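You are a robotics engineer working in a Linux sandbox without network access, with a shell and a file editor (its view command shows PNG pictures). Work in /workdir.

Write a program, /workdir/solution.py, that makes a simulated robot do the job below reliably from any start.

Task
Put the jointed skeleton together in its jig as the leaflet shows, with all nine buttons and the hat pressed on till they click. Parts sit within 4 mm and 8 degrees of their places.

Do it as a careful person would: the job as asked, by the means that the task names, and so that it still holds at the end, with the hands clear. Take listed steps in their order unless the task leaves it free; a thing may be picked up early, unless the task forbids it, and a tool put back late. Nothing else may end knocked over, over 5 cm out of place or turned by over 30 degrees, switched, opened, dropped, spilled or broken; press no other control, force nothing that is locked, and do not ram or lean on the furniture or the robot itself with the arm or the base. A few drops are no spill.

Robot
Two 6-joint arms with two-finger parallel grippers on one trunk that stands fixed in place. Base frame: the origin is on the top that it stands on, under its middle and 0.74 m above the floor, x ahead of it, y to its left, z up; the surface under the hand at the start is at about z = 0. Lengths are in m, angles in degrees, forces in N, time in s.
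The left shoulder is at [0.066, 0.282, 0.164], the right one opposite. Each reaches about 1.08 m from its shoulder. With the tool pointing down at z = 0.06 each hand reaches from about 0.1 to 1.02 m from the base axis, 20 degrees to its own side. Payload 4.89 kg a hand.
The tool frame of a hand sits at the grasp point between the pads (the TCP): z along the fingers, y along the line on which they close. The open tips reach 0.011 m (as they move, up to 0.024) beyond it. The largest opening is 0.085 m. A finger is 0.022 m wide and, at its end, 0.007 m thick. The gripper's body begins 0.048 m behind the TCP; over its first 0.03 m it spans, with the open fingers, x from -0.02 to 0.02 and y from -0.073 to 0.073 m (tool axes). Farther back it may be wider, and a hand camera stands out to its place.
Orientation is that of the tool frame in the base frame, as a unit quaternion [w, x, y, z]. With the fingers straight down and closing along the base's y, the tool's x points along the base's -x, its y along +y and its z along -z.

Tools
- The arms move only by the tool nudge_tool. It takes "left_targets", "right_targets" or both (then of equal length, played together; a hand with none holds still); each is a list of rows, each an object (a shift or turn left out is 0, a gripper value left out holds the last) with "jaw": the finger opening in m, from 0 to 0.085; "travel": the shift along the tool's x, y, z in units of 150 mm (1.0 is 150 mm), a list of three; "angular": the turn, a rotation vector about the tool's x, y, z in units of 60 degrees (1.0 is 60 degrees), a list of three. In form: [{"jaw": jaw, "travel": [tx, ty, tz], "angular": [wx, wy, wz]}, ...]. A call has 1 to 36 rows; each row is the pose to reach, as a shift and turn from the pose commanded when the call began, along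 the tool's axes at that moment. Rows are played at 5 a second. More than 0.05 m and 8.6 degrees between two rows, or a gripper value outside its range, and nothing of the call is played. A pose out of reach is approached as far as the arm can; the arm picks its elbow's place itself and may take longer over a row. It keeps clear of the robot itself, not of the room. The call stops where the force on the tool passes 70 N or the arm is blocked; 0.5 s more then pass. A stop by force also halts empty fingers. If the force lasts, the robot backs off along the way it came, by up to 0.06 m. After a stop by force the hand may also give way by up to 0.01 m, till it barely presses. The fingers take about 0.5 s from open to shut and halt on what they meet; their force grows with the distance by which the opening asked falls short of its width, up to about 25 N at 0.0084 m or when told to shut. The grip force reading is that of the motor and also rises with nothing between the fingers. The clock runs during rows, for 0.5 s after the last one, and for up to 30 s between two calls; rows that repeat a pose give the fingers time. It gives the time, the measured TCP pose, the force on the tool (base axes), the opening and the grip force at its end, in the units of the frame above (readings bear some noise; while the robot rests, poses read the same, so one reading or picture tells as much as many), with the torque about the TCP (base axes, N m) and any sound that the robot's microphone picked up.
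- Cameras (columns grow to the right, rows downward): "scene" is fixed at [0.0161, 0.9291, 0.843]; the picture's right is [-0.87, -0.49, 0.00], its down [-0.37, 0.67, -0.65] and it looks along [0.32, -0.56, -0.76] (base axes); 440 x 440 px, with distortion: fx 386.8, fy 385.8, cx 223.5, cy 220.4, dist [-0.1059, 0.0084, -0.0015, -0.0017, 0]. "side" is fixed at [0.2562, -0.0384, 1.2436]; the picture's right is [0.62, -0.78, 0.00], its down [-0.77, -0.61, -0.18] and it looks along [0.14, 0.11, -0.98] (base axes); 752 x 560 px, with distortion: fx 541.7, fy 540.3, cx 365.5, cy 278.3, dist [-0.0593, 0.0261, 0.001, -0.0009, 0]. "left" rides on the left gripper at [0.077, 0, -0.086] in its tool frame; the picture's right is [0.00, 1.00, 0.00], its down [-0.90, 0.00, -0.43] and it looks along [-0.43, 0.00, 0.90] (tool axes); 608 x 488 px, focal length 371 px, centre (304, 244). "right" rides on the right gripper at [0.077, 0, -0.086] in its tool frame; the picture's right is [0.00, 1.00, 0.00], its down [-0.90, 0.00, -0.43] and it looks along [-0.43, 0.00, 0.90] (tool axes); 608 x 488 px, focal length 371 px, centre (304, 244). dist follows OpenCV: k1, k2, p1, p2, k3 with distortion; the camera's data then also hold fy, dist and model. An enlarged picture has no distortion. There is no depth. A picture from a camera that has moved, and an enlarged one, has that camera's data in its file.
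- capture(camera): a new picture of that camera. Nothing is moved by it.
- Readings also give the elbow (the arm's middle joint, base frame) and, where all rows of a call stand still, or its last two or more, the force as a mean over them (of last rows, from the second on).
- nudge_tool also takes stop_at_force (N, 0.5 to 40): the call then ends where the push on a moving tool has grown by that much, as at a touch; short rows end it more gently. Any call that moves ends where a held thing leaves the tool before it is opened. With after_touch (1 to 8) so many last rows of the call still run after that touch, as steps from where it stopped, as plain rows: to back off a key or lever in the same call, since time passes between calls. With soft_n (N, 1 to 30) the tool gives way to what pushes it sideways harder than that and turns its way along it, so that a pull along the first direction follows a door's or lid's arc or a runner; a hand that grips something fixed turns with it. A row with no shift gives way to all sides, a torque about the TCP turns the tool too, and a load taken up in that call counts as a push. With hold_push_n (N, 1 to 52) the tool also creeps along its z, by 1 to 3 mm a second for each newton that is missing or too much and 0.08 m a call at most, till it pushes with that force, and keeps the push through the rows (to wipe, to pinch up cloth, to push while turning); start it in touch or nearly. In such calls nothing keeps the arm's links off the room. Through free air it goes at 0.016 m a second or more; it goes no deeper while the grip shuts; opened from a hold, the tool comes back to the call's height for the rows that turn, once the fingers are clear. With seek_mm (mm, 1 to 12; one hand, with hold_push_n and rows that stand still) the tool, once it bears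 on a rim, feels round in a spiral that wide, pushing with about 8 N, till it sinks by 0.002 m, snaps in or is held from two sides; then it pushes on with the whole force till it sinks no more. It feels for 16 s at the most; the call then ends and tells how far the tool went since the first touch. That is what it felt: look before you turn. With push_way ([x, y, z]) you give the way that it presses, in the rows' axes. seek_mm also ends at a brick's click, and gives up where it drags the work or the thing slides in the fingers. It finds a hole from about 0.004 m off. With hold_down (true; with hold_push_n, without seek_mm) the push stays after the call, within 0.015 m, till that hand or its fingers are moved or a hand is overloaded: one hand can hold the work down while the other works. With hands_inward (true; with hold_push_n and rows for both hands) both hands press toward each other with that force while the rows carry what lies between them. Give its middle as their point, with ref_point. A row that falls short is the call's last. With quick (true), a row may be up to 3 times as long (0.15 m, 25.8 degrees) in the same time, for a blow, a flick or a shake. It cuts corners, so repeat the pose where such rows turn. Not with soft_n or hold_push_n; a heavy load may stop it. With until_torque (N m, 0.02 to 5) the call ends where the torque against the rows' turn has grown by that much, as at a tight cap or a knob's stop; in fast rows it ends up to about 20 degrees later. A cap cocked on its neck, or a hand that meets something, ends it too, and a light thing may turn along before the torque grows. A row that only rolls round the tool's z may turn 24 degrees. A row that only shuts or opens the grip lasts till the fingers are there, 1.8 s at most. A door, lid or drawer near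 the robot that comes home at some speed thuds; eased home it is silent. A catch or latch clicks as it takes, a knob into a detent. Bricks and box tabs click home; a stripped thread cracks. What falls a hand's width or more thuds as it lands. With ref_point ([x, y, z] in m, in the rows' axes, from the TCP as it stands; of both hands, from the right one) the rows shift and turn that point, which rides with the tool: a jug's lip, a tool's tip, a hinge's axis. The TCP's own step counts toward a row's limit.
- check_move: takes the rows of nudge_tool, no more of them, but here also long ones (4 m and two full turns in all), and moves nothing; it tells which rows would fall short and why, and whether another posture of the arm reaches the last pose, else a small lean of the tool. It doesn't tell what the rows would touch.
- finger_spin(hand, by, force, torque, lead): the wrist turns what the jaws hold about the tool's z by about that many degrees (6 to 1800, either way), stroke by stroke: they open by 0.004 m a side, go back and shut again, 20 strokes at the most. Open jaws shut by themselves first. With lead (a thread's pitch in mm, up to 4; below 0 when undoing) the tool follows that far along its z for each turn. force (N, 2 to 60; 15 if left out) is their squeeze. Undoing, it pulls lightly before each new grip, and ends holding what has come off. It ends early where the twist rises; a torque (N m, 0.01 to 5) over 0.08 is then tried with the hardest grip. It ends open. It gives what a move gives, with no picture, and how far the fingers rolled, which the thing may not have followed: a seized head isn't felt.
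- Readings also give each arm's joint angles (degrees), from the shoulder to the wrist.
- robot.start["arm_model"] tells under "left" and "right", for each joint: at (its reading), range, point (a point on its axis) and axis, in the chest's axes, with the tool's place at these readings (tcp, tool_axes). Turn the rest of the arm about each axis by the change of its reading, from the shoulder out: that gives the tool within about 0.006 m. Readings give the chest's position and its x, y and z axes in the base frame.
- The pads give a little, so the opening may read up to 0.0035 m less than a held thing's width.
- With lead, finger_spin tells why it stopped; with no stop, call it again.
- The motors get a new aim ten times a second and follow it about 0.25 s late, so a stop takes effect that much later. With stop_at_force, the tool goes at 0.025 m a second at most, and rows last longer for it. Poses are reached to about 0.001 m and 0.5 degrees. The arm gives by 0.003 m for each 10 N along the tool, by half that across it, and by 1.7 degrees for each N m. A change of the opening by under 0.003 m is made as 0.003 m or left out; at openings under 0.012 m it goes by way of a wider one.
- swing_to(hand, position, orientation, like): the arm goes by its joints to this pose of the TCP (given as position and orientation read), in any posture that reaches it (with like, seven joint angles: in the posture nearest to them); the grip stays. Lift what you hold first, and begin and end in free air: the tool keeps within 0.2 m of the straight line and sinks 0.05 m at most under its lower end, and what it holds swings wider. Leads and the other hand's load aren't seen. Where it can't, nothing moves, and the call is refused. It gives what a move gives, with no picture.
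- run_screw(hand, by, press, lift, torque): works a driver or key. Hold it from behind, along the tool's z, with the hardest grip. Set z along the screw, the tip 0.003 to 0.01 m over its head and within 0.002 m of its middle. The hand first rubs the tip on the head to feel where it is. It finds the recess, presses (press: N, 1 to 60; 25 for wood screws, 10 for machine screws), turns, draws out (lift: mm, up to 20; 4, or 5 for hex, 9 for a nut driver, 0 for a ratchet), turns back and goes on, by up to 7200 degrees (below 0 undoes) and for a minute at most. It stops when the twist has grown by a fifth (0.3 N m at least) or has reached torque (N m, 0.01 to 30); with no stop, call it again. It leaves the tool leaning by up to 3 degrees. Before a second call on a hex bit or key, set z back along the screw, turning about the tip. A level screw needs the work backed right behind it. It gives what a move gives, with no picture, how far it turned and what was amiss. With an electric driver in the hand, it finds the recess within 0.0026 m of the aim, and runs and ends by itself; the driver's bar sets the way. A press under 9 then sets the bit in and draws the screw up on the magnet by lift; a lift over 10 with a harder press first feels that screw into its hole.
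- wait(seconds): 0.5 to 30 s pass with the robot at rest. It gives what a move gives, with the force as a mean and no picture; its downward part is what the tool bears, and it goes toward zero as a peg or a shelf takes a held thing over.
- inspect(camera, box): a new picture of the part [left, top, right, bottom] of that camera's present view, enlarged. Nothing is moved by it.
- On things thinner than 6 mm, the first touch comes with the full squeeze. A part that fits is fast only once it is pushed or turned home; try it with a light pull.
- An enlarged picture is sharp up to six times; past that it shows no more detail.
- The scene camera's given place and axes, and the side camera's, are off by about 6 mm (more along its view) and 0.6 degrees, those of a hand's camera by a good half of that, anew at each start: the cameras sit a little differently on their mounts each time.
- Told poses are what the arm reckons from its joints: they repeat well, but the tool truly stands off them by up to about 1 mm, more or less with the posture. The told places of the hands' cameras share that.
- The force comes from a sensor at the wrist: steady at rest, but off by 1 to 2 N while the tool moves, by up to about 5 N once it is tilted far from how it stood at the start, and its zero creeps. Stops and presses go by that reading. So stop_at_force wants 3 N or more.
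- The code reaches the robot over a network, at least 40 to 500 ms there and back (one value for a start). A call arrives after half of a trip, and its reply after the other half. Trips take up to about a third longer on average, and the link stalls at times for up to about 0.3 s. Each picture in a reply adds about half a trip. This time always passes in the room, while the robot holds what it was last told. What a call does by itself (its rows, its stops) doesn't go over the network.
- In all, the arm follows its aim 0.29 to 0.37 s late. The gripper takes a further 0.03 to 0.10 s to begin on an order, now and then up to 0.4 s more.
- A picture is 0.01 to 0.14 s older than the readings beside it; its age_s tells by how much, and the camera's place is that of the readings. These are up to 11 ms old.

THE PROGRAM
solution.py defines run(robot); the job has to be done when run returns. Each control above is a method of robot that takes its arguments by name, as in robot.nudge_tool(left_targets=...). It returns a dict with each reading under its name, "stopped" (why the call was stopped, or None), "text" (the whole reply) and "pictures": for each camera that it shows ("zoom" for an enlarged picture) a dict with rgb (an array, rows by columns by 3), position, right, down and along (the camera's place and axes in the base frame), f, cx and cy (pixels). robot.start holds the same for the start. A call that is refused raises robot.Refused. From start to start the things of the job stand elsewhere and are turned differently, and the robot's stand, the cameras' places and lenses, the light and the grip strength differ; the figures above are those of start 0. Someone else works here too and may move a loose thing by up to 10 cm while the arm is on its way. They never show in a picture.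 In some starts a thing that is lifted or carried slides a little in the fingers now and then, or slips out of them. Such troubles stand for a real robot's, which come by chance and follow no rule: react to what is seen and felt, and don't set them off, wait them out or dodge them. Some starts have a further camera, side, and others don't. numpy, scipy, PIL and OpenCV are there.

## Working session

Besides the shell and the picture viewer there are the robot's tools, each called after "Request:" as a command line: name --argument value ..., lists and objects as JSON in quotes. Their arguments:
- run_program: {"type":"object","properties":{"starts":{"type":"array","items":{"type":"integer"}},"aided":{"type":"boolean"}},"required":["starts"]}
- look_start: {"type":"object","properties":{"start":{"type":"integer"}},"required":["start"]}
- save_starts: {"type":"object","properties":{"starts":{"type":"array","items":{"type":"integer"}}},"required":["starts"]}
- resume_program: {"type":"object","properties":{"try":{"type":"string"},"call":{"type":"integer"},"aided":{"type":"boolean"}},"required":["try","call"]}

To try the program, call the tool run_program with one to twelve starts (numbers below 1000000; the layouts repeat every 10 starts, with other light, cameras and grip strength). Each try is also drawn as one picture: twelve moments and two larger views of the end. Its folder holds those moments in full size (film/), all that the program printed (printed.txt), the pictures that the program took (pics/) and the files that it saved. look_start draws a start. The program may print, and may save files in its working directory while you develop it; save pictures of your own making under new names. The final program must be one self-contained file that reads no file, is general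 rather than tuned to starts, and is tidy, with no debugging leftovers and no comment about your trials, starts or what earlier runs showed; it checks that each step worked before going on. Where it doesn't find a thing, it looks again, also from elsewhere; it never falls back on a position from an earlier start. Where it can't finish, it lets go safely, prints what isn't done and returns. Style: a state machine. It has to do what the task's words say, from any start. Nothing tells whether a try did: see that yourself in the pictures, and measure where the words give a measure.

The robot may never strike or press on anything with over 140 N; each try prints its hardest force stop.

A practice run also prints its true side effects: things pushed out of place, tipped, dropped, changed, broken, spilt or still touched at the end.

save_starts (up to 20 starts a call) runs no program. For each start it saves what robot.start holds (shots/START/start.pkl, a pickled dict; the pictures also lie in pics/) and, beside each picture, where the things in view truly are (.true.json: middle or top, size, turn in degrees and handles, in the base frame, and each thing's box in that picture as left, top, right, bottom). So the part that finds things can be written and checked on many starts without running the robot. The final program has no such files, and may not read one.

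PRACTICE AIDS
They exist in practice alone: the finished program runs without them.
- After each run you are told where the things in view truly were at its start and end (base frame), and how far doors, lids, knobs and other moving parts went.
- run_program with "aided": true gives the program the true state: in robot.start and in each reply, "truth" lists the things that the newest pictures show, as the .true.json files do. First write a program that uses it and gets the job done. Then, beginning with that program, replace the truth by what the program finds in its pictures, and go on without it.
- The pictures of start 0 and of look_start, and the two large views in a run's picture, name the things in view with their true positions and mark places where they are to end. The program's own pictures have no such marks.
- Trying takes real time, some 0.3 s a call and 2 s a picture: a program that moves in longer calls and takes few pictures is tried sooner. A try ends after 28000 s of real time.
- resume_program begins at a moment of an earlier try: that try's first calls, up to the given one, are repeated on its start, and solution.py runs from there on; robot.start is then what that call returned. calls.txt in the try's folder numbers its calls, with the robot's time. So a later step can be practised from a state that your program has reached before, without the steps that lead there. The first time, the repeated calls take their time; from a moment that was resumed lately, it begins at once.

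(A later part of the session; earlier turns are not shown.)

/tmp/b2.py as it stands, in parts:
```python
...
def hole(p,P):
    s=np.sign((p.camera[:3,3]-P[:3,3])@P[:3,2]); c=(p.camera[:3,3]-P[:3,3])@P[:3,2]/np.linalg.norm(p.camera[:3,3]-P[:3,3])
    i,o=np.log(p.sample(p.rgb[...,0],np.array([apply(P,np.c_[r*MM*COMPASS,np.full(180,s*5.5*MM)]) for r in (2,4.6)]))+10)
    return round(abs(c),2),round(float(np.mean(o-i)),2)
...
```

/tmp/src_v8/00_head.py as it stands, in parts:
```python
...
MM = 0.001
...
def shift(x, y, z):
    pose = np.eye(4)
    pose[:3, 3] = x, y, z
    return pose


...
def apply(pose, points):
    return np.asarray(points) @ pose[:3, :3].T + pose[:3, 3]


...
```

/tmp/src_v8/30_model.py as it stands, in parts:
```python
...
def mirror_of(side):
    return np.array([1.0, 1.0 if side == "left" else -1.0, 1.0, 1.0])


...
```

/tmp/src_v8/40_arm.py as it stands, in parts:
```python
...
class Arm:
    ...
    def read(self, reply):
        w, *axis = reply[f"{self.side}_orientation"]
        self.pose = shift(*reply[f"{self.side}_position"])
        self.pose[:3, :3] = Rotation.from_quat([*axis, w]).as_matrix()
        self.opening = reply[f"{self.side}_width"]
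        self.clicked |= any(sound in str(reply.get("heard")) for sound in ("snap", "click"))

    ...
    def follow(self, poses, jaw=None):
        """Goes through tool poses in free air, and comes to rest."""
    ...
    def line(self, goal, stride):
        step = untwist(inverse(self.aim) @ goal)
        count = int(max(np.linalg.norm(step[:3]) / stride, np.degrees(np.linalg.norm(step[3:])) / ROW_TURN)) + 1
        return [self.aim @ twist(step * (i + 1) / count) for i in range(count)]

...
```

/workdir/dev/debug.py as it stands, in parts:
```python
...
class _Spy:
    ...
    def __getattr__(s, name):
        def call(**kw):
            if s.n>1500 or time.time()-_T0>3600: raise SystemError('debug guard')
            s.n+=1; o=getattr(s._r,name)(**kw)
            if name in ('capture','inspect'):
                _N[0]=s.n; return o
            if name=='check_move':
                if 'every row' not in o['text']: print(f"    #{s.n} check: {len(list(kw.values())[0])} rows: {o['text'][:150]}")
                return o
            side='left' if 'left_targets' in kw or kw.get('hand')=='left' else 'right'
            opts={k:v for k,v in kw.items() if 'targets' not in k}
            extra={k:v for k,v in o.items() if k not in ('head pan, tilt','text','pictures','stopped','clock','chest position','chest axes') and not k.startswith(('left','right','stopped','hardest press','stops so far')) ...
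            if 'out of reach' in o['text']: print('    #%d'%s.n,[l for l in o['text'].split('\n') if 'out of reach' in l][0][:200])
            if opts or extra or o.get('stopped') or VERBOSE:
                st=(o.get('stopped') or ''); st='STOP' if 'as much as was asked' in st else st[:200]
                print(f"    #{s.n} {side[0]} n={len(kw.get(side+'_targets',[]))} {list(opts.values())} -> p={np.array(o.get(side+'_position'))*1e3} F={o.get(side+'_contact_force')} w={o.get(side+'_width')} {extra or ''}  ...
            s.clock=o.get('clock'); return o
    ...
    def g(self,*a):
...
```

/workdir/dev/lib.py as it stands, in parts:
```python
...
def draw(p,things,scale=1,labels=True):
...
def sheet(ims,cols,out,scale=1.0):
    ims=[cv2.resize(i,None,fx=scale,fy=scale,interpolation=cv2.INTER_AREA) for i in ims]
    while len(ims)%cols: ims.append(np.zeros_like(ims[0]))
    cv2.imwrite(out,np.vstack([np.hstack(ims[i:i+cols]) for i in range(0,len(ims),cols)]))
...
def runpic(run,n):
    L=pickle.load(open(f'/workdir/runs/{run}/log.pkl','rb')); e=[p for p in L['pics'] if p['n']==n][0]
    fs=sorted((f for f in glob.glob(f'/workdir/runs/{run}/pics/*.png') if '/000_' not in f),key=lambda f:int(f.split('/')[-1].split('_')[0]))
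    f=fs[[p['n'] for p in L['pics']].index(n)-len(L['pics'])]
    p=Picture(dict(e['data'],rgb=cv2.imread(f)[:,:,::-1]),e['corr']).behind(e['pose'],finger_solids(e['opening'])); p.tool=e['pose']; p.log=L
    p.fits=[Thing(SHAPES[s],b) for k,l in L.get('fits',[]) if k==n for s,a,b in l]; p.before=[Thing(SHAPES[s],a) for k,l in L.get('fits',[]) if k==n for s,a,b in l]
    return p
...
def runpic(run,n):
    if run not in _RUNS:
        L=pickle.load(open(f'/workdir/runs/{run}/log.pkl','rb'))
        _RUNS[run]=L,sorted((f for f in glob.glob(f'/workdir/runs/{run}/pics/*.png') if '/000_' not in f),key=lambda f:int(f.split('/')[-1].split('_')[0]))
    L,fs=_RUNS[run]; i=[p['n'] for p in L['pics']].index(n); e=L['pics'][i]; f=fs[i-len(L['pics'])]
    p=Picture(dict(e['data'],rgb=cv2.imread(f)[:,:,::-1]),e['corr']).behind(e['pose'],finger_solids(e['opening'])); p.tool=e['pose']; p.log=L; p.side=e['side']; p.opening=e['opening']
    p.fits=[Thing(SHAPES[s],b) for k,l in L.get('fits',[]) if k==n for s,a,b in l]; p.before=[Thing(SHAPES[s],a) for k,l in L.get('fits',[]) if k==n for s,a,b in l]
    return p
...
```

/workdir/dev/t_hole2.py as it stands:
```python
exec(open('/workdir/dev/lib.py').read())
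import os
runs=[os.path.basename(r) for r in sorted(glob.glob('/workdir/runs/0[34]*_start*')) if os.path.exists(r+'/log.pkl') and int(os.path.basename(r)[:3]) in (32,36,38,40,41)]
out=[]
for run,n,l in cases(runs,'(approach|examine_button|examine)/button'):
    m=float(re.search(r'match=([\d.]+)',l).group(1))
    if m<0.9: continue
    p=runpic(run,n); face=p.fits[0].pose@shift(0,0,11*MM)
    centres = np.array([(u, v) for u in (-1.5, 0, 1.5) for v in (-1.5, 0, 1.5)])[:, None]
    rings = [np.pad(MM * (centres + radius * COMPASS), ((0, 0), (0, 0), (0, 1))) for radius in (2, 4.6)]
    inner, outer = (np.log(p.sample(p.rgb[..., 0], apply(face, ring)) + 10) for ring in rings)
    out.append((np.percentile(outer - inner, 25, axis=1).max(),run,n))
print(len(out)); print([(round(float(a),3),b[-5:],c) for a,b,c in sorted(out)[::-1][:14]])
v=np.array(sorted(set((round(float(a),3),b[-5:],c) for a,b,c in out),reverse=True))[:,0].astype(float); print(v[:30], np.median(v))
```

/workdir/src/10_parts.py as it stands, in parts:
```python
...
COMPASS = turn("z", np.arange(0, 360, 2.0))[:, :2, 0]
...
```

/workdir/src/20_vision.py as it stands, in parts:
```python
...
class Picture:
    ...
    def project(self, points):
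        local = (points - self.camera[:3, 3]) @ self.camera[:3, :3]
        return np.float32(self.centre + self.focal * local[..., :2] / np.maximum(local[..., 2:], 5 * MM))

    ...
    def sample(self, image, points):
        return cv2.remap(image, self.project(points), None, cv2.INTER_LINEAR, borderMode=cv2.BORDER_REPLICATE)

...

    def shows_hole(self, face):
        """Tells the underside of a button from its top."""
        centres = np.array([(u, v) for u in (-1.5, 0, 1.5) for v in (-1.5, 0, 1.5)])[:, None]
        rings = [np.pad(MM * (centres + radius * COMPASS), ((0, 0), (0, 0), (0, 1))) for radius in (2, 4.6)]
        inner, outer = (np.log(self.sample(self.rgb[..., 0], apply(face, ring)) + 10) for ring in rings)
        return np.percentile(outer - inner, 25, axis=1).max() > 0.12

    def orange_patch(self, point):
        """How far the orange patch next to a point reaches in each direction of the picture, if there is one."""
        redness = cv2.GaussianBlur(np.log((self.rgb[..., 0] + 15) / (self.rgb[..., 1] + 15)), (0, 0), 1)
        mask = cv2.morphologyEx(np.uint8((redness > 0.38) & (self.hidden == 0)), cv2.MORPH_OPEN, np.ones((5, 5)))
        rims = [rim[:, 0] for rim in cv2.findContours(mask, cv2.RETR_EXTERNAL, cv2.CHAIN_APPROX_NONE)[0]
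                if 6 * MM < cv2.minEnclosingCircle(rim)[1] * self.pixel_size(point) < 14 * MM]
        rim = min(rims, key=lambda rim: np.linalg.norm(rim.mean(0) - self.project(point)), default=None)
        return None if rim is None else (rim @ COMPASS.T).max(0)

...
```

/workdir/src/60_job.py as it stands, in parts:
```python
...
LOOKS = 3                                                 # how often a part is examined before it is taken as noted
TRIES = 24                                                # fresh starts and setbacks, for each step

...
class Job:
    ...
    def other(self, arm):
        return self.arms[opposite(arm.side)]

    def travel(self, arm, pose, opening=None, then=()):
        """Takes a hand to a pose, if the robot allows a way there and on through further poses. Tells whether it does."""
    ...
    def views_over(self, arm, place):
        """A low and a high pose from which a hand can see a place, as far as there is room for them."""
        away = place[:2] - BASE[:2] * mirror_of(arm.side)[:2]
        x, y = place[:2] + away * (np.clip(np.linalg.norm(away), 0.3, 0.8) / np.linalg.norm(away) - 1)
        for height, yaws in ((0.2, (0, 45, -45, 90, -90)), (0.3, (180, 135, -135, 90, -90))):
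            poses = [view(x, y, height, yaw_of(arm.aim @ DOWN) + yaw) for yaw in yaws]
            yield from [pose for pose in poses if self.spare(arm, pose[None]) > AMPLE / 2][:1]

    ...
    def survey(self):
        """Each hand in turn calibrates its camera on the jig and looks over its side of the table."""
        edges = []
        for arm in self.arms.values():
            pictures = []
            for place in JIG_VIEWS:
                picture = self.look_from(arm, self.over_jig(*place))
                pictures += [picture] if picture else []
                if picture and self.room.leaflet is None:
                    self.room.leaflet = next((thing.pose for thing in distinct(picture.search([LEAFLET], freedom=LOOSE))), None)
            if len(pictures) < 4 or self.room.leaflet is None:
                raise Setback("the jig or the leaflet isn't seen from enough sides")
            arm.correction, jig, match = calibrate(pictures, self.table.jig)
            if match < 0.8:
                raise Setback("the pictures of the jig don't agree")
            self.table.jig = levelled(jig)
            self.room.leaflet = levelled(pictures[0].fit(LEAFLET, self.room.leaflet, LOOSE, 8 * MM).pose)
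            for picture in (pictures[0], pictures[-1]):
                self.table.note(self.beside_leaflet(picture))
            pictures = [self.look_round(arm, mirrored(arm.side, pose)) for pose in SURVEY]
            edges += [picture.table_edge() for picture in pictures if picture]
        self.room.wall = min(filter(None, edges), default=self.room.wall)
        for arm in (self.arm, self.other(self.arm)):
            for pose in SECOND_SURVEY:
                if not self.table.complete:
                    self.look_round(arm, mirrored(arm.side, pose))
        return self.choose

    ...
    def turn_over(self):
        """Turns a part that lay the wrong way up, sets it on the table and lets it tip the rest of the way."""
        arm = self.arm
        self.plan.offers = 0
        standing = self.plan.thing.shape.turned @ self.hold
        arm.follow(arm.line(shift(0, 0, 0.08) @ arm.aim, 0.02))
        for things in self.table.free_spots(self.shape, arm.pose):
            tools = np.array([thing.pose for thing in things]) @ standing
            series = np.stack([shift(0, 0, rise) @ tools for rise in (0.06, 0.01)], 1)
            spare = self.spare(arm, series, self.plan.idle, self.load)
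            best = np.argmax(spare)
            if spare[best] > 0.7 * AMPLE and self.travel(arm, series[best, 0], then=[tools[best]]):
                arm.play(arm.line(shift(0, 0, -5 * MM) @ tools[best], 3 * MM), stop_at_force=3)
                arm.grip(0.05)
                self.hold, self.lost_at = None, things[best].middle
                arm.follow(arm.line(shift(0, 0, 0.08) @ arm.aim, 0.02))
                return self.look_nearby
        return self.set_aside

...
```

```bash
cd /workdir && python3 - <<'EOF'
s=open('src/20_vision.py').read()
old=s[s.index('    def shows_hole'):s.index('    def orange_patch')]
new='''    def shows_hole(self, face):
        """Tells the underside of a button from its top. However the light falls, hardly any blue comes out of the hole."""
        centres = np.array([(u, v) for u in np.linspace(-1.5, 1.5, 5) for v in np.linspace(-1.5, 1.5, 5)])[:, None]
        rings = [np.pad(MM * (centres + radius * COMPASS), ((0, 0), (0, 0), (0, 1))) for radius in (2, 4.6)]
        inner, outer = (np.log(self.sample(self.rgb[..., 2], apply(face, ring)) + 3) for ring in rings)
        return np.percentile(outer - inner, 25, axis=1).max() > 0.3

'''
open('src/20_vision.py','w').write(s.replace(old,new))
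s=open('dev/t_hole2.py').read()
s=s.replace("for u in (-1.5, 0, 1.5) for v in (-1.5, 0, 1.5)","for u in np.linspace(-1.5, 1.5, 5) for v in np.linspace(-1.5, 1.5, 5)").replace("p.rgb[..., 0], apply(face, ring)) + 10","p.rgb[..., 2], apply(face, ring)) + 3").replace("(32,36,38,40,41)","(32,36,38,40,41,42)")
open('dev/t_hole2.py','w').write(s)
EOF
time python3 dev/t_hole2.py
```

```text
861
[(2.187, 'art55', 836), (1.997, 'art55', 809), (1.948, 'art50', 750), (1.896, 'art56', 631), (1.87, 'art56', 1041), (1.806, 'art56', 449), (1.765, 'art56', 727), (1.76, 'art55', 893), (1.739, 'art56', 752), (1.701, 'art56', 442), (1.664, 'art55', 979), (1.663, 'art56', 786), (1.62, 'art50', 1021), (1.529, 'art84', 851)]
[2.187 1.997 1.948 1.896 1.87  1.806 1.765 1.76  1.739 1.701 1.664 1.663
 1.62  1.529 1.471 1.329 1.328 1.316 1.294 1.246 1.194 1.191 1.09  1.083
 1.009 0.861 0.712 0.216 0.156 0.141] -0.0235
real	0m17.137s
user	0m14.581s
sys	0m2.501s
```

```bash
cd /workdir && grep -n "left the tool\|falls short\|fell short\|blocked" runs/042_start5*/log.txt | grep -v "check:" | cut -c1-230 | head -40
```

```text
runs/042_start50/log.txt:220:    #529 r n=20 [3] -> p=[186.   88.1  66.1] F=[-0.9, 3.1, 1.9] w=0.0  stopped in row 6 (right hand): the held thing left the tool; the commanded pose is now the measured one
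runs/042_start50/log.txt:337:    #803 r n=6 [] -> p=[131.9 159.4 132.5] F=[0.0, 0.4, -4.4] w=0.0  stopped in row 4 (right hand): the held thing left the tool; the commanded pose is now the measured one
runs/042_start50/log.txt:338:!! #803 right elbow button: stopped in row 4 (right hand): the held thing left the tool; the commanded pose is now the measured one
runs/042_start50/log.txt:407:    #984 r n=20 [3] -> p=[150.4  47.8  61. ] F=[-0.9, 1.9, 1.4] w=0.0  stopped in row 8 (right hand): the held thing left the tool; the commanded pose is now the measured one
runs/042_start51/log.txt:315:    #668 l n=8 [] -> p=[ 450.7 -176.7   86. ] F=[-1.3, 0.8, -1.3] w=0.0  stopped in row 8 (left hand): the held thing left the tool; the commanded pose is now the measured one
runs/042_start51/log.txt:316:!! #668 right hip button: stopped in row 8 (left hand): the held thing left the tool; the commanded pose is now the measured one
runs/042_start51/log.txt:436:    #954 l n=7 [] -> p=[ 399.4 -360.    74. ] F=[0.2, -0.5, -0.8] w=0.0  stopped in row 5 (left hand): the held thing left the tool; the commanded pose is now the measured one
runs/042_start51/log.txt:437:!! #954 right knee button: stopped in row 5 (left hand): the held thing left the tool; the commanded pose is now the measured one
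runs/042_start52/log.txt:340:    #759 r n=4 [] -> p=[402.  126.6  66.2] F=[1.4, -0.9, -0.7] w=0.0  stopped in row 3 (right hand): the held thing left the tool; the commanded pose is now the measured one
runs/042_start52/log.txt:341:!! #759 right shoulder button: stopped in row 3 (right hand): the held thing left the tool; the commanded pose is now the measured one
runs/042_start52/log.txt:353:    #791 r n=5 [] -> p=[462.8 189.6  80.1] F=[2.6, -1.5, -0.8] w=0.0 {'heard': 'thud'} stopped in row 3 (right hand): the held thing left the tool; the commanded pose is now the measured one
runs/042_start52/log.txt:354:!! #791 right shoulder button: stopped in row 3 (right hand): the held thing left the tool; the commanded pose is now the measured one
runs/042_start52/log.txt:380:!! #847 left elbow button: the right arm fell short
runs/042_start52/log.txt:524:!! #1191 left knee button: the right arm fell short
runs/042_start52/log.txt:552:!! #1246 left knee button: the right arm fell short
runs/042_start52/log.txt:580:!! #1302 left knee button: the right arm fell short
runs/042_start52/log.txt:607:    #1356 r n=5 [] -> p=[313.3 351.3  73.3] F=[1.5, -0.9, -0.4] w=0.0  stopped in row 5 (right hand): the held thing left the tool; the commanded pose is now the measured one
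runs/042_start52/log.txt:608:!! #1356 left knee button: stopped in row 5 (right hand): the held thing left the tool; the commanded pose is now the measured one
runs/042_start54/log.txt:10:    #88 r n=20 [] -> p=[317.9 256.   93.9] F=[0.1, -0.3, 0.5] w=0.0  stopped in row 18 (right hand): the held thing left the tool; the commanded pose is now the measured one
runs/042_start54/log.txt:11:!! #88 rib cage: stopped in row 18 (right hand): the held thing left the tool; the commanded pose is now the measured one
runs/042_start56/log.txt:217:    #454 l n=5 [] -> p=[664.9 496.   74.7] F=[0.1, 0.2, -0.6] w=0.0  stopped in row 5 (left hand): the held thing left the tool; the commanded pose is now the measured one
runs/042_start56/log.txt:218:!! #454 right shoulder button: stopped in row 5 (left hand): the held thing left the tool; the commanded pose is now the measured one
runs/042_start56/log.txt:311:    #667 r n=12 [] -> p=[318.5 349.2 199.3] F=[-0.1, -0.5, 0.1] w=0.0852  stopped in row 11 (left hand): the arm was blocked (arm near the other arm); the commanded pose is now the measured one
runs/042_start56/log.txt:312:!! #667 left hip button: stopped in row 11 (left hand): the arm was blocked (arm near the other arm); the commanded pose is now the measured one
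runs/042_start56/log.txt:365:    #808 r n=20 [3] -> p=[324.1 345.5  66.1] F=[-0.7, -0.4, -0.5] w=0.0  stopped in row 6 (right hand): the held thing left the tool; the commanded pose is now the measured one
runs/042_start56/log.txt:367:    #814 r n=11 [] -> p=[319.9 351.6 200.3] F=[-0.2, -0.6, 0.4] w=0.0852  stopped in row 9 (left hand): the arm was blocked (arm near the other arm); the commanded pose is now the measured one
runs/042_start56/log.txt:368:!! #814 right hip button: stopped in row 9 (left hand): the arm was blocked (arm near the other arm); the commanded pose is now the measured one
```

```bash
cd /workdir && cat src/40_arm.py src/30_model.py
```

```text
# ---------------------------------------------------------------- moving an arm

class Setback(Exception):
    """Something didn't go as planned."""


class Cramped(Setback):
    """An arm fell short of a pose, since it keeps clear of the robot itself."""


def deeper(tool, depth):
    """A tool pose moved along the fingers."""
    return tool @ shift(0, 0, depth)


class Arm:
    def __init__(self, robot, side):
        self.robot, self.side = robot, side
        self.clicked = False
        self.read(robot.start)
        self.aim = self.pose                              # the pose that the arm was last told
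        self.lens = robot.start["pictures"][side]
        self.mount = inverse(self.pose) @ camera_pose(self.lens)
        self.correction = np.eye(4)                       # from the camera's told pose to its true one

    def read(self, reply):
        w, *axis = reply[f"{self.side}_orientation"]
        self.pose = shift(*reply[f"{self.side}_position"])
        self.pose[:3, :3] = Rotation.from_quat([*axis, w]).as_matrix()
        self.opening = reply[f"{self.side}_width"]
        self.clicked |= any(sound in str(reply.get("heard")) for sound in ("snap", "click"))

    @property
    def posture(self):
        return posture_of(self.side, self.aim)

    def targets(self, poses, jaw=None):
        """Tool poses as the rows of a call."""
        rows, last = [], np.zeros(3)
        for pose in poses:
            step = untwist(inverse(self.aim) @ pose)
            angles = np.degrees(step[3:])
            if np.linalg.norm(angles - last) > 180:
                angles *= 1 - 360 / np.linalg.norm(angles)
            rows.append({"travel": (step[:3] / 0.15).tolist(), "angular": (angles / 60).tolist()})
            last = angles
        if jaw is not None:
            rows[0]["jaw"] = float(jaw)
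        return {f"{self.side}_targets": rows}

    def allows(self, poses):
        """Asks the robot whether the arm can go through these tool poses."""
        picks = np.unique(np.linspace(0, len(poses) - 1, 36).round().astype(int))
        return "fall short" not in self.robot.check_move(**self.targets([poses[i] for i in picks]))["text"]

    def play(self, poses, jaw=None, **options):
        """Goes through tool poses. Gives the reason if the robot stopped on the way, else None."""
        for first in range(0, len(poses), 20):
            batch = poses[first:first + 20]
            reply = self.robot.nudge_tool(**self.targets(batch, jaw), **options)
            self.read(reply)
            self.aim = self.pose if reply["stopped"] else batch[-1]
            if reply["stopped"]:
                return reply["stopped"]
        return None

    def follow(self, poses, jaw=None):
        """Goes through tool poses in free air, and comes to rest."""
        stopped = self.play([*poses, poses[-1]], jaw)
        error = np.linalg.norm((self.pose - poses[-1])[:3, 3])
        if error > 3 * MM or angle_between(self.pose, poses[-1]) > 2:
            self.aim = self.pose
        if stopped:
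            raise Setback(stopped)
        if error > 15 * MM:
            raise Cramped(f"the {self.side} arm fell short")

    def line(self, goal, stride):
        step = untwist(inverse(self.aim) @ goal)
        count = int(max(np.linalg.norm(step[:3]) / stride, np.degrees(np.linalg.norm(step[3:])) / ROW_TURN)) + 1
        return [self.aim @ twist(step * (i + 1) / count) for i in range(count)]

    def retreat(self, height, stride=0.015):
        """Draws the hand back along its fingers until it is so much higher."""
        self.follow(self.line(raised(self.aim, height), stride))

    def settle(self, goal):
        """Goes to a pose and takes out what the joints fall short by."""
        self.follow(self.line(goal, 0.02))
        for _ in range(3):
            error = untwist(inverse(self.pose) @ goal)
            if np.linalg.norm(error[:2]) < 0.35 * MM and np.degrees(np.linalg.norm(error[3:])) < 0.5:
                break
            self.follow([self.aim @ twist(0.85 * error)])

    def feel(self, goal, force, stride=2 * MM):
        """Goes slowly along the fingers as far as a goal, unless it meets this force, and ends barely pressing."""
        start = self.aim
        stopped = self.play(self.line(deeper(start, self.short_of(goal)), stride), stop_at_force=force)
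        reached = deeper(start, (inverse(start) @ self.pose)[2, 3])
        if stopped:
            self.aim = reached
        elif self.short_of(goal) > MM:
            self.play([reached])

    def short_of(self, goal):
        """How far a tool pose still lies ahead of the fingers."""
        return (inverse(self.pose) @ goal)[2, 3]

    def grip(self, opening):
        self.play([self.aim] * 2, opening)

    def picture(self, thing=None):
        """A picture of all that the camera sees, or an enlarged one of a thing."""
        if thing is None:
            return self.develop(self.robot.capture(camera=self.side)["pictures"][self.side])
        x, y, depth = apply(inverse(self.pose @ self.mount @ self.correction), thing.middle)
        focal = self.lens["f"] / depth
        return self.enlarge(self.lens["cx"] + focal * x, self.lens["cy"] + focal * y, focal * (thing.shape.radius + 0.03))

    def enlarge(self, column, row, radius):
        size = np.array(self.lens["rgb"].shape[1::-1])
        half = size / 2 * np.clip(2 * radius / size[1], 0.2, 1)
        middle = np.clip((column, row), half, size - half)
        box = [int(value) for value in np.r_[middle - half, middle + half].round()]
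        return self.develop(self.robot.inspect(camera=self.side, box=box)["pictures"]["zoom"])

    def develop(self, data):
        return Picture(data, self.correction).behind(self.pose, finger_solids(self.opening))


def raised(tool, height):
    """Tool poses drawn back along the fingers until they are so much higher."""
    tool = tool.copy()
    tool[..., :3, 3] += height * tool[..., :3, 2] / tool[..., 2:3, 2]
    return tool

# ---------------------------------------------------------------- the robot's shape

BASE = np.array([0.06, 0.42, 0.164])          # the left arm's; the right arm is its mirror image
UPPER, FORE, WRIST, ASIDE, TOOL = 0.425, 0.392, 0.1, 0.134, 0.242
HAND_BALLS = np.array(                        # x, y, z and radius in the tool's frame
    [(0, 0, z, 0.04) for z in (-0.26, -0.22, -0.18, -0.14, -0.1)]
    + [(0.082, 0, -0.099, 0.02), (-0.042, 0, -0.105, 0.018)]
    + [(0, y, z, 0.016) for y in (-0.055, 0.055) for z in (-0.085, -0.06)]
    + [(0, y, -0.035, 0.016) for y in (-0.03, 0.03)]
    + [(0, y, z, 0.011) for y in (-0.016, 0.016) for z in (-0.01, 0.014)])
FINGER_BALLS = HAND_BALLS[:, 2] > -0.02
POST = [((0, 0, 0), (0, 0, 0.02), 0.05), ((0, 0, 0), (0, 0, 0.16), 0.025),
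        ((0, 0, 0.16), (-0.1, 0, 0.16), 0.04), ((-0.08, 0, 0.16), (-0.35, 0, 0.9), 0.035)]
POST = [np.array(column, float)[None] for column in zip(*POST)]
ROW_SHIFT, ROW_TURN = 0.04, 7.5
SELF_GAP, ROOM_GAP, AMPLE = 0.018, 0.004, 0.018       # the gaps to keep, and what is ample beyond them
CAP_GAP = 0.025                                       # the forearm's end has corners that its capsule doesn't cover
WRIST_GAP = 0.013                                     # the robot keeps so much more between a wrist and its shoulder
LEAST_SELF_GAP = 0.007                                # where nothing else will do, and the robot allows it
RESTS = np.array([(heading, 0.33, 0.32, 0, 0, 0) for heading in (60, 105, 160)], float)


def mirror_of(side):
    return np.array([1.0, 1.0 if side == "left" else -1.0, 1.0, 1.0])


def posture_of(side, pose):
    """An arm's posture: heading, reach of the wrist, height of the TCP, and the wrist's three angles."""
    mirror = mirror_of(side)
    pose = pose * mirror * mirror[:, None]
    wrist = pose[..., :3, 3] - TOOL * pose[..., :3, 2] - BASE
    radius = np.maximum(np.hypot(wrist[..., 0], wrist[..., 1]), ASIDE + MM)
    heading = np.degrees(np.arctan2(wrist[..., 1], wrist[..., 0]) + np.arcsin(ASIDE / radius))
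    angles = Rotation.from_matrix((turn("z", -heading) @ pose @ DOWN)[..., :3, :3]).as_euler("YXZ", degrees=True)
    return np.stack([wrap(heading), np.sqrt(radius ** 2 - ASIDE ** 2), pose[..., 2, 3], *angles.T], -1)


class Figure:
    """An arm in a series of postures: its tool poses, its links as capsules, and which postures exist."""

    def __init__(self, side, postures):
        heading, reach, height, pitch, roll, spin = np.atleast_2d(postures).T
        plane = turn("z", heading)
        ahead, across, up = (plane[:, :3, i] for i in range(3))
        tool = plane @ turn("y", pitch) @ turn("x", roll) @ turn("z", spin) @ DOWN
        rise = height - TOOL * tool[:, 2, 2] - BASE[2]
        out = reach - WRIST * np.cos(np.radians(pitch))
        high = rise + WRIST * np.sin(np.radians(pitch))
        cosine = (out ** 2 + high ** 2 - UPPER ** 2 - FORE ** 2) / (2 * UPPER * FORE)
        bend = np.arccos(np.clip(cosine, -1, 1))
        lean = np.arctan2(out, high) - np.arctan2(FORE * np.sin(bend), UPPER + FORE * np.cos(bend))

        def at(along, aside, above):
            return BASE + np.reshape(along, (-1, 1)) * ahead - aside * across + np.reshape(above, (-1, 1)) * up

        elbow = UPPER * np.sin(lean), UPPER * np.cos(lean)
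        centre = at(reach, ASIDE, rise)
        knuckle = at(out, ASIDE, high)
        tool[:, :3, 3] = centre + TOOL * tool[:, :3, 2]
        mirror = mirror_of(side)
        links = [(at(0, 0, -0.164), at(0, 0, -0.1), 0.075), (at(0, 0, -0.1), at(0, 0, 0.02), 0.06),
                 (at(0, 0.038, 0), at(0, 0.158, 0), 0.06), (at(0, 0.138, 0), at(elbow[0], 0.138, elbow[1]), 0.05),
                 (at(elbow[0], 0.027, elbow[1]), at(elbow[0], 0.147, elbow[1]), 0.07),
                 (at(elbow[0], 0.007, elbow[1]), at(out, 0.007, high), 0.038),
                 (at(out, -0.013, high), knuckle, 0.05), (knuckle - 0.2 * (centre - knuckle), centre, 0.04),
                 (centre, tool[:, :3, 3] - 0.07 * tool[:, :3, 2], 0.07)]
        self.starts = np.stack([link[0] for link in links], 1) * mirror[:3]
        self.ends = np.stack([link[1] for link in links], 1) * mirror[:3]
        self.radii = np.array([link[2] for link in links])
        self.tool = tool * mirror * mirror[:, None]
        bend, lean = np.degrees(bend), np.degrees(lean)
        self.possible = ((bend > 25) & (bend < 162) & (np.abs(lean) < 93) & (np.abs(heading) < 168)
                         & (np.abs(spin) < 171) & (np.abs(roll) < 65) & (lean + bend - pitch < 268))

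    @property
    def shoulder(self):
        """The capsules from the foot up to the upper arm."""
        return self.starts[:, :4], self.ends[:, :4], self.radii[:4]

    def link_balls(self, link, count):
        steps = np.linspace(0, 1, count)[:, None]
        start, end = self.starts[:, link, None], self.ends[:, link, None]
        return start + steps * (end - start), np.full(count, self.radii[link])

    def tool_balls(self, balls):
        return balls[:, :3] @ self.tool[:, :3, :3].transpose(0, 2, 1) + self.tool[:, None, :3, 3], balls[:, 3]


def gap_between(balls, starts, ends, radii):
    """Least gap between balls and capsules, for each posture."""
    centres, sizes = balls
    gaps = segment_distance(centres[:, :, None], starts[:, None], ends[:, None]) - sizes[:, None] - radii
    return gaps.min((1, 2))


def join(*groups):
    return np.concatenate([group[0] for group in groups], 1), np.concatenate([group[1] for group in groups])


class Room:
    """Tells how much room an arm has, and finds ways for it."""

    def __init__(self):
        self.leaflet = None
        self.wall = 0.7                       # how far ahead there is room

    def furniture_gap(self, balls):
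        centres, sizes = balls
        x, y, z = np.moveaxis(apply(shift(-0.46, 0, 0) if self.leaflet is None else inverse(self.leaflet), centres), -1, 0)
        beside = -1.0 if self.leaflet is None else np.abs(y) - LEAFLET_WIDTH / 2
        ahead = z * np.cos(np.radians(LEAFLET_SLOPE)) - x * np.sin(np.radians(LEAFLET_SLOPE))
        above = z - LEAFLET_HEIGHT * np.sin(np.radians(LEAFLET_SLOPE))
        return (np.minimum(np.maximum(np.maximum(ahead, beside), above), self.wall - centres[..., 0]) - sizes).min(1)

    def clearance(self, side, postures, idle, load=None):
        """The room to spare in each posture, while the other arm stands in the posture idle; below 0 won't do."""
        arm, other = Figure(side, postures), Figure(opposite(side), idle)
        hand, cap = arm.tool_balls(HAND_BALLS), arm.link_balls(6, 3)
        wrist = join(cap, arm.link_balls(7, 2))
        whole = join(hand, wrist, arm.link_balls(3, 6), arm.link_balls(4, 3), arm.link_balls(5, 7))
        own = np.min([gap_between(hand, *arm.shoulder), gap_between(wrist, *arm.shoulder) - WRIST_GAP,
                      gap_between(whole, *POST), gap_between(whole, other.starts, other.ends, other.radii)], 0)
        gaps = [np.maximum(own - SELF_GAP, (own - LEAST_SELF_GAP) / 5),
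                self.furniture_gap(whole) - ROOM_GAP, self.furniture_gap(cap) - CAP_GAP,
                (hand[0][..., 2] - hand[1])[:, ~FINGER_BALLS].min(1) - PEG_TOP,
                (cap[0][..., 2] - cap[1]).min(1) - JIG_TOP - PEG_TOP - CAP_GAP]
        if load is not None:
            balls = arm.tool_balls(load)
            gaps += [self.furniture_gap(balls), gap_between(balls, *POST)]
            gaps += [gap_between(balls, *figure.shoulder) for figure in (arm, other)]
        return np.where(arm.possible, np.min(gaps, 0), -1.0)

    def routes(self, side, start, goal, idle, load=None):
        """Series of tool poses that lead from one posture to another; first those that are low, short and roomy."""
        direct = leg(side, start, goal)
        if self.clearance(side, direct, idle, load).min() > AMPLE:
            yield Figure(side, direct).tool
        ways = [direct]
        for height in (0, 0.2, 0.36):
            for reach in (None, 0.3, 0.4, 0.5):
                vias = [np.r_[end[0], reach or end[1], max(height, end[2]), end[3:]] for end in (start, goal)]
                for corners in ([start, *vias, goal], [start, vias[0], goal], [start, vias[1], goal]):
                    ways.append(np.concatenate([leg(side, a, b) for a, b in zip(corners, corners[1:])]))
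        least = min(self.clearance(side, np.array([start, goal]), idle, load).min(), 0) - 2 * MM
        costs = []
        for postures in ways:
            spare = self.clearance(side, postures, idle, load)
            tight = np.maximum(1 - spare / AMPLE, 0)
            costs.append(len(postures) + 8 * (tight ** 2).sum() + 30 * postures[:, 2].max() if spare.min() > least else np.inf)
        for index in np.argsort(costs)[:12]:
            if costs[index] < np.inf:
                yield Figure(side, ways[index]).tool


def opposite(side):
    return "right" if side == "left" else "left"


def leg(side, start, goal):
    """Postures after start up to goal, a row apart."""
    tool = Figure(side, np.linspace(start, goal, 9)).tool
    strides = np.linalg.norm(np.diff(tool[:, :3, 3], axis=0), axis=1) / ROW_SHIFT
    turns = Rotation.from_matrix(tool[1:, :3, :3] @ tool[:-1, :3, :3].transpose(0, 2, 1)).magnitude() / np.radians(ROW_TURN)
    return np.linspace(start, goal, int(8 * max(strides.max(), turns.max())) + 2)[1:]
```

```bash
cd /workdir && cat >> dev/t_hole2.py <<'EOF'
ims=[]
for a,run,n in sorted(set(out),reverse=True)[14:34]:
    p=runpic(run,n); c=p.project(apply(p.fits[0].pose,(0,0,8*MM)))
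    im=cv2.getRectSubPix(draw(p,[],labels=False),(170,170),tuple(map(float,c))); cv2.putText(im,f'{run[-2:]}:{n} {a:.2f}',(2,14),0,0.5,(0,255,255),1); ims.append(im)
sheet(ims,10,'/tmp/g.png',0.8)
EOF
python3 dev/t_hole2.py >/dev/null; sed -n 205,224p runs/042_start50/log.txt | cut -c1-200; sed -n 328,338p runs/042_start50/log.txt | cut -c1-200;  sed -n 305,316p runs/042_start51/log.txt | cut -c1-200; sed -n 330,354p runs/042_start52/log.txt | cut -c1-200
```

```text
    pic#476 BUTTON -> ('upturned button', '(227.4,95.7,10.8 y45.2 t0.0)', True)
[801.0s @478 977s] left shoulder button: right at (227.4,95.7,10.8 y45.2 t0.0) offers=3 lean=30 w=16 idle=105.0 cost=7.3 ASKEW
    pic#485 BUTTON -> ('upturned button', '(227.4,95.7,10.8 y45.2 t0.0)', True)
    #491 r n=9 [6] -> p=[219.5 103.9  37.8] F=[-0.2, -0.2, -1.2] w=0.0232  
       short 1.6 side [ 0.47 -0.24]
    #498 r n=20 [3] -> p=[181.5 101.4  24.2] F=[-0.8, 2.4, -0.4] w=0.0159  STOP
  #500 turn_over -> look_nearby
  #505 look_nearby -> choose
[837.1s @505 1007s] left shoulder button: right at (165.5,84.8,12.7 y-0.3 t9.4) offers=0 lean=0 w=16 idle=60.0 cost=9.5 ASKEW
    pic#508 examine_button/button: d=[-4.69 -1.25 -0.77] rot=[ 0.    0.   -0.02] match=0.44 share=1.00
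    pic#513 BUTTON -> ('toppled button', '(169.4,87.9,1.3 y-50.0 t0.0)', True)
[850.9s @515 1018s] left shoulder button: right at (169.4,87.9,1.3 y-50.0 t0.0) offers=3 lean=30 w=16 idle=60.0 cost=2.4 ASKEW
    pic#519 BUTTON -> ('toppled button', '(169.4,87.9,1.3 y-50.0 t0.0)', True)
    #522 r n=11 [6] -> p=[178.1  95.1  27.1] F=[0.3, 2.0, 0.6] w=0.0224  
       short 0.5 side [-0.09 -0.08]
    #529 r n=20 [3] -> p=[186.   88.1  66.1] F=[-0.9, 3.1, 1.9] w=0.0  stopped in row 6 (right hand): the held thing left the tool; the commanded pose is now the measured one
  #531 turn_over -> look_nearby
  #534 look_nearby -> choose
[882.6s @534 1047s] left shoulder button: right at (126.3,47.1,11.5 y0.8 t13.8) offers=0 lean=0 w=16 idle=60.0 cost=9.4 ASKEW
    pic#537 examine_button/button: d=[ 1.23 -4.25 -1.04] rot=[ 0.   -0.    0.01] match=0.42 share=1.00
  #777 turn_over -> look_nearby
  #780 look_nearby -> choose
[1215.5s @780 1350s] right elbow button: left at (136.7,151.8,3.9 y0.2 t9.6) offers=0 lean=0 w=16 idle=60.0 cost=8.3 ASKEW
    pic#783 examine_button/button: d=[-2.77 -0.02 -0.46] rot=[ 0.    0.   -0.01] match=0.46 share=1.00
    pic#788 BUTTON -> ('toppled button', '(137.8,149.6,0.8 y30.0 t0.0)', True)
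[1236.7s @790 1363s] right elbow button: right at (137.8,149.6,0.8 y30.0 t0.0) offers=3 lean=30 w=16 idle=105.0 cost=2.9 ASKEW
    pic#797 BUTTON -> ('toppled button', '(137.8,149.6,0.8 y30.0 t0.0)', True)
    #800 r n=11 [6] -> p=[132.  158.9  26.5] F=[0.3, 0.5, -3.1] w=0.0224  
       short 0.3 side [0.16 0.41]
    #803 r n=6 [] -> p=[131.9 159.4 132.5] F=[0.0, 0.4, -4.4] w=0.0  stopped in row 4 (right hand): the held thing left the tool; the commanded pose is now the measured one
!! #803 right elbow button: stopped in row 4 (right hand): the held thing left the tool; the commanded pose is now the measured one
  #640 look_nearby -> choose
    pic#643 remeasure/assembly: d=[-0.13 -1.17 -0.06] rot=[ 0.06 -0.    0.73] match=0.94 share=0.76
  #643 measure -> choose
[952.7s @643 1110s] right hip button: left at (247.1,-190.9,13.0 y-0.2 t7.1) offers=0 lean=0 w=16 idle=60.0 cost=17.6 ASKEW
    pic#646 examine_button/button: d=[-5.89 -3.48  0.23] rot=[0.   0.   0.01] match=0.46 share=1.00
    pic#651 BUTTON -> ('toppled button', '(246.7,-191.5,8.9 y80.0 t0.0)', True)
[961.3s @653 1118s] right hip button: left at (246.7,-191.5,8.9 y80.0 t0.0) offers=3 lean=30 w=16 idle=60.0 cost=19.2 ASKEW
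    pic#656 BUTTON -> ('toppled button', '(246.7,-191.5,8.9 y80.0 t0.0)', True)
    #662 l n=11 [6] -> p=[ 233.6 -189.7   39.9] F=[-1.0, 1.0, 0.0] w=0.0229  STOP
       short 6.1 side [0.83 0.42]
    #668 l n=8 [] -> p=[ 450.7 -176.7   86. ] F=[-1.3, 0.8, -1.3] w=0.0  stopped in row 8 (left hand): the held thing left the tool; the commanded pose is now the measured one
!! #668 right hip button: stopped in row 8 (left hand): the held thing left the tool; the commanded pose is now the measured one
!! #729 right shoulder button: the fingers met something on the way down
  #731 recover -> look_nearby
  #734 look_nearby -> choose
[1098.3s @734 1223s] right shoulder button: left at (407.4,141.8,12.6 y-0.5 t17.4) offers=0 lean=30 w=16 idle=60.0 cost=17.7 ASKEW
    pic#737 examine_button/button: d=[ 1.6  -0.59  1.65] rot=[ 0. -0. -0.] match=0.30 share=1.00
    pic#742 BUTTON -> ('toppled button', '(406.3,139.2,10.4 y-20.0 t0.0)', True)
[1122.1s @744 1240s] right shoulder button: right at (406.3,139.2,10.4 y-20.0 t0.0) offers=0 lean=45 w=16 idle=60.0 cost=25.1 ASKEW
    pic#751 BUTTON -> ('toppled button', '(406.3,139.2,10.4 y-20.0 t0.0)', True)
    #757 r n=13 [6] -> p=[402.1 126.8  42.4] F=[1.2, -0.8, 0.1] w=0.0228  STOP
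       short 6.7 side [-0.02 -0.35]
    #759 r n=4 [] -> p=[402.  126.6  66.2] F=[1.4, -0.9, -0.7] w=0.0  stopped in row 3 (right hand): the held thing left the tool; the commanded pose is now the measured one
!! #759 right shoulder button: stopped in row 3 (right hand): the held thing left the tool; the commanded pose is now the measured one
  #762 recover -> look_nearby
  #765 look_nearby -> choose
    pic#768 remeasure/assembly: d=[-0.75  0.85 -0.78] rot=[0.02 0.1  0.39] match=0.74 share=0.79
  #768 measure -> choose
[1150.1s @768 1265s] right shoulder button: right at (406.8,139.8,14.3 y-0.0 t1.2) offers=0 lean=0 w=16 idle=60.0 cost=16.8 ASKEW
    pic#771 examine_button/button: d=[-4.82 -1.05  0.12] rot=[ 0.  0. -0.] match=0.44 share=1.00
    pic#776 BUTTON -> ('toppled button', '(406.4,137.9,9.0 y-20.0 t0.0)', True)
[1164.1s @778 1276s] right shoulder button: right at (406.4,137.9,9.0 y-20.0 t0.0) offers=0 lean=45 w=16 idle=60.0 cost=35.1 ASKEW
    pic#782 BUTTON -> ('toppled button', '(406.4,137.9,9.0 y-20.0 t0.0)', True)
    #787 r n=13 [6] -> p=[402.3 125.8  41.3] F=[1.3, -1.6, 0.8] w=0.0236  STOP
       short 6.7 side [-0.56 -0.31]
    #791 r n=5 [] -> p=[462.8 189.6  80.1] F=[2.6, -1.5, -0.8] w=0.0 {'heard': 'thud'} stopped in row 3 (right hand): the held thing left the tool; the commanded pose is now the measured one
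!! #791 right shoulder button: stopped in row 3 (right hand): the held thing left the tool; the commanded pose is now the measured one
```

View /tmp/g.png

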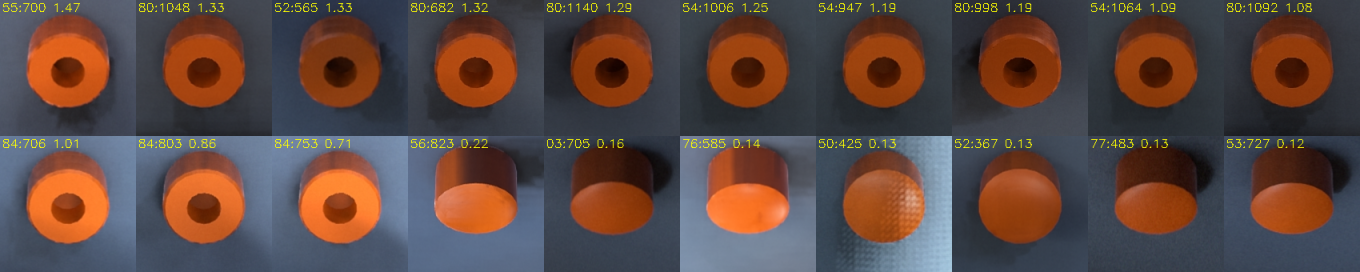

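```bash
cd /workdir && sed -n 518,530p runs/042_start52/log.txt | cut -c1-200; sed -n 303,314p runs/042_start56/log.txt | cut -c1-220; cat src/00_head.py
```

```text
    pic#1174 BUTTON -> ('toppled button', '(319.6,360.2,1.0 y140.0 t0.0)', True)
[1735.7s @1174 1721s] left knee button: right at (319.6,360.2,1.0 y140.0 t0.0) offers=3 lean=30 w=16 idle=105.0 cost=2.3 ASKEW
    pic#1182 BUTTON -> ('toppled button', '(319.6,360.2,1.0 y140.0 t0.0)', True)
    #1188 r n=11 [6] -> p=[312.7 352.8  26.8] F=[1.7, -0.6, -0.1] w=0.0228  
       short -0.0 side [ 0.87 -0.48]
    #1191 right hand out of reach, approached as far as the arm can: row 2 (row 2: the arm would meet the other arm; short by 0.004 m and 0.0 degrees)
!! #1191 left knee button: the right arm fell short
  #1193 make_room -> recover
  #1195 recover -> set_aside
    #1199 r n=13 [3] -> p=[314.1 352.6  26.5] F=[1.7, -0.4, -0.1] w=0.0152  STOP
       short 8.6 side [1.13 0.25]
  #1201 set_aside -> choose
    #1202 check: 16 rows: left hand would fall short: row 11, 12, 13, 14, 15, 16 (row 11: the arm would meet the other arm; short by 0.017 m and 3.0 degrees; another posture of
    pic#644 BUTTON -> ('toppled button', '(381.0,359.3,0.5 y110.0 t0.0)', True)
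[1031.4s @646 1187s] left hip button: right at (381.0,359.3,0.5 y110.0 t0.0) offers=3 lean=30 w=16 idle=160.0 cost=2.0 ASKEW
    pic#649 BUTTON -> ('toppled button', '(381.0,359.3,0.5 y110.0 t0.0)', True)
    #654 r n=11 [6] -> p=[370.6 355.4  26.1] F=[-1.0, -1.2, 2.7] w=0.0228  
       short 0.3 side [-0.09  0.07]
    #660 r n=20 [3] -> p=[326.1 345.3  24. ] F=[-0.5, -1.1, -0.3] w=0.0156  
    #661 r n=2 [3] -> p=[326.2 345.2  24. ] F=[-0.4, -0.6, -0.1] w=0.0156  STOP
  #663 turn_over -> look_nearby
    #667 r n=12 [] -> p=[318.5 349.2 199.3] F=[-0.1, -0.5, 0.1] w=0.0852  stopped in row 11 (left hand): the arm was blocked (arm near the other arm); the commanded pose is now the measured one
!! #667 left hip button: stopped in row 11 (left hand): the arm was blocked (arm near the other arm); the commanded pose is now the measured one
  #667 recover -> choose
[1086.4s @667 1227s] left hip button: left at (590.0,480.0,0.0 y-50.0 t0.0) offers=3 lean=30 w=16 idle=60.0 cost=4.3
"""Assembles the jointed skeleton in its jig, in the order of the leaflet.

Lengths are in metres (the drawings of the parts in millimetres), angles in degrees, and a pose is a
4 x 4 matrix in the base frame.
"""
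from collections import Counter
from copy import copy
from dataclasses import dataclass, replace

import cv2
import numpy as np
from scipy.spatial.transform import Rotation

MM = 0.001


# ---------------------------------------------------------------- geometry

def turn(axis, angle):
    """Pose (or stack of poses) turned about the x, y or z axis."""
    angle = np.radians(angle)
    i, j = {"x": (1, 2), "y": (2, 0), "z": (0, 1)}[axis]
    pose = np.broadcast_to(np.eye(4), np.shape(angle) + (4, 4)).copy()
    pose[..., i, i] = pose[..., j, j] = np.cos(angle)
    pose[..., j, i] = np.sin(angle)
    pose[..., i, j] = -np.sin(angle)
    return pose


def shift(x, y, z):
    pose = np.eye(4)
    pose[:3, 3] = x, y, z
    return pose


def flat(x, y, z, yaw):
    """Pose of something that lies level."""
    return shift(x, y, z) @ turn("z", yaw)


def twist(step):
    """Pose from a shift and a rotation vector in radians."""
    pose = shift(*step[:3])
    pose[:3, :3] = Rotation.from_rotvec(step[3:6]).as_matrix()
    return pose


def untwist(pose):
    return np.r_[pose[:3, 3], Rotation.from_matrix(pose[:3, :3]).as_rotvec()]


def inverse(pose):
    return np.linalg.inv(pose)


def apply(pose, points):
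    return np.asarray(points) @ pose[:3, :3].T + pose[:3, 3]


def yaw_of(pose):
    return np.degrees(np.arctan2(pose[1, 0], pose[0, 0]))


def levelled(pose, z=0.0):
    return flat(*pose[:2, 3], z, yaw_of(pose))


def tilt_of(pose):
    return np.degrees(np.arccos(np.clip(pose[2, 2], -1, 1)))


def angle_between(a, b):
    return np.degrees(np.linalg.norm(untwist(inverse(a) @ b)[3:]))


def distance(a, b):
    """Horizontal distance of two poses."""
    return np.linalg.norm(a[:2, 3] - b[:2, 3])


def wrap(angle):
    return (angle + 180) % 360 - 180


def segment_distance(points, start, end):
    way = end - start
    part = ((points - start) * way).sum(-1) / np.maximum((way * way).sum(-1), 1e-12)
    return np.linalg.norm(points - start - np.clip(part, 0, 1)[..., None] * way, axis=-1)


DOWN = turn("y", 180)
```

```bash
cd /workdir && cp -r src /tmp/src_v9 && python3 - <<'EOF'
def sub(f,a,b):
    s=open(f).read(); assert s.count(a)==1,(a,s.count(a)); open(f,'w').write(s.replace(a,b))
sub('src/20_vision.py',"axis=1).max() > 0.3","axis=1).max() > 0.4")
J='src/60_job.py'
sub(J,"""        arm.follow(arm.line(shift(0, 0, 0.08) @ arm.aim, 0.02))
        for things in""","""        self.travel(arm, shift(0, 0, 0.07) @ arm.aim)
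        for things in""")
sub(J,"""                arm.follow(arm.line(shift(0, 0, 0.08) @ arm.aim, 0.02))
                return self.look_nearby""","""                arm.follow(arm.line(series[best, 0], 0.02))
                return self.look_nearby""")
sub(J,"""        for arm in (self.arm, self.other(self.arm)):
            poses = list(self.views_over(arm, place))""","""        first = self.other(self.arm) if place[1] * mirror_of(self.arm.side)[1] < -0.2 else self.arm
        for arm in (first, self.other(first)):
            poses = list(self.views_over(arm, place))""")
sub(J,"TRIES = 24 ","TRIES = 40 ")
EOF
sed -i 's/s.n>1500 or time.time()-_T0>3600/s.n>2000 or time.time()-_T0>4200/' dev/debug.py; awk 'length>130{print FILENAME": "FNR": "length}' src/*.py; grep -n "TRIES" src/60_job.py
```

```text
src/10_parts.py: 146: 131
src/20_vision.py: 270: 132
src/50_grips.py: 57: 132
src/50_grips.py: 75: 135
src/60_job.py: 196: 142
src/60_job.py: 213: 133
src/60_job.py: 274: 138
src/60_job.py: 475: 140
src/60_job.py: 519: 134
25:TRIES = 40                                                # fresh starts and setbacks, for each step
81:        self.tries[self.step] += 1 if self.step else TRIES // 4
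82:        return self.tries[self.step] < TRIES
```

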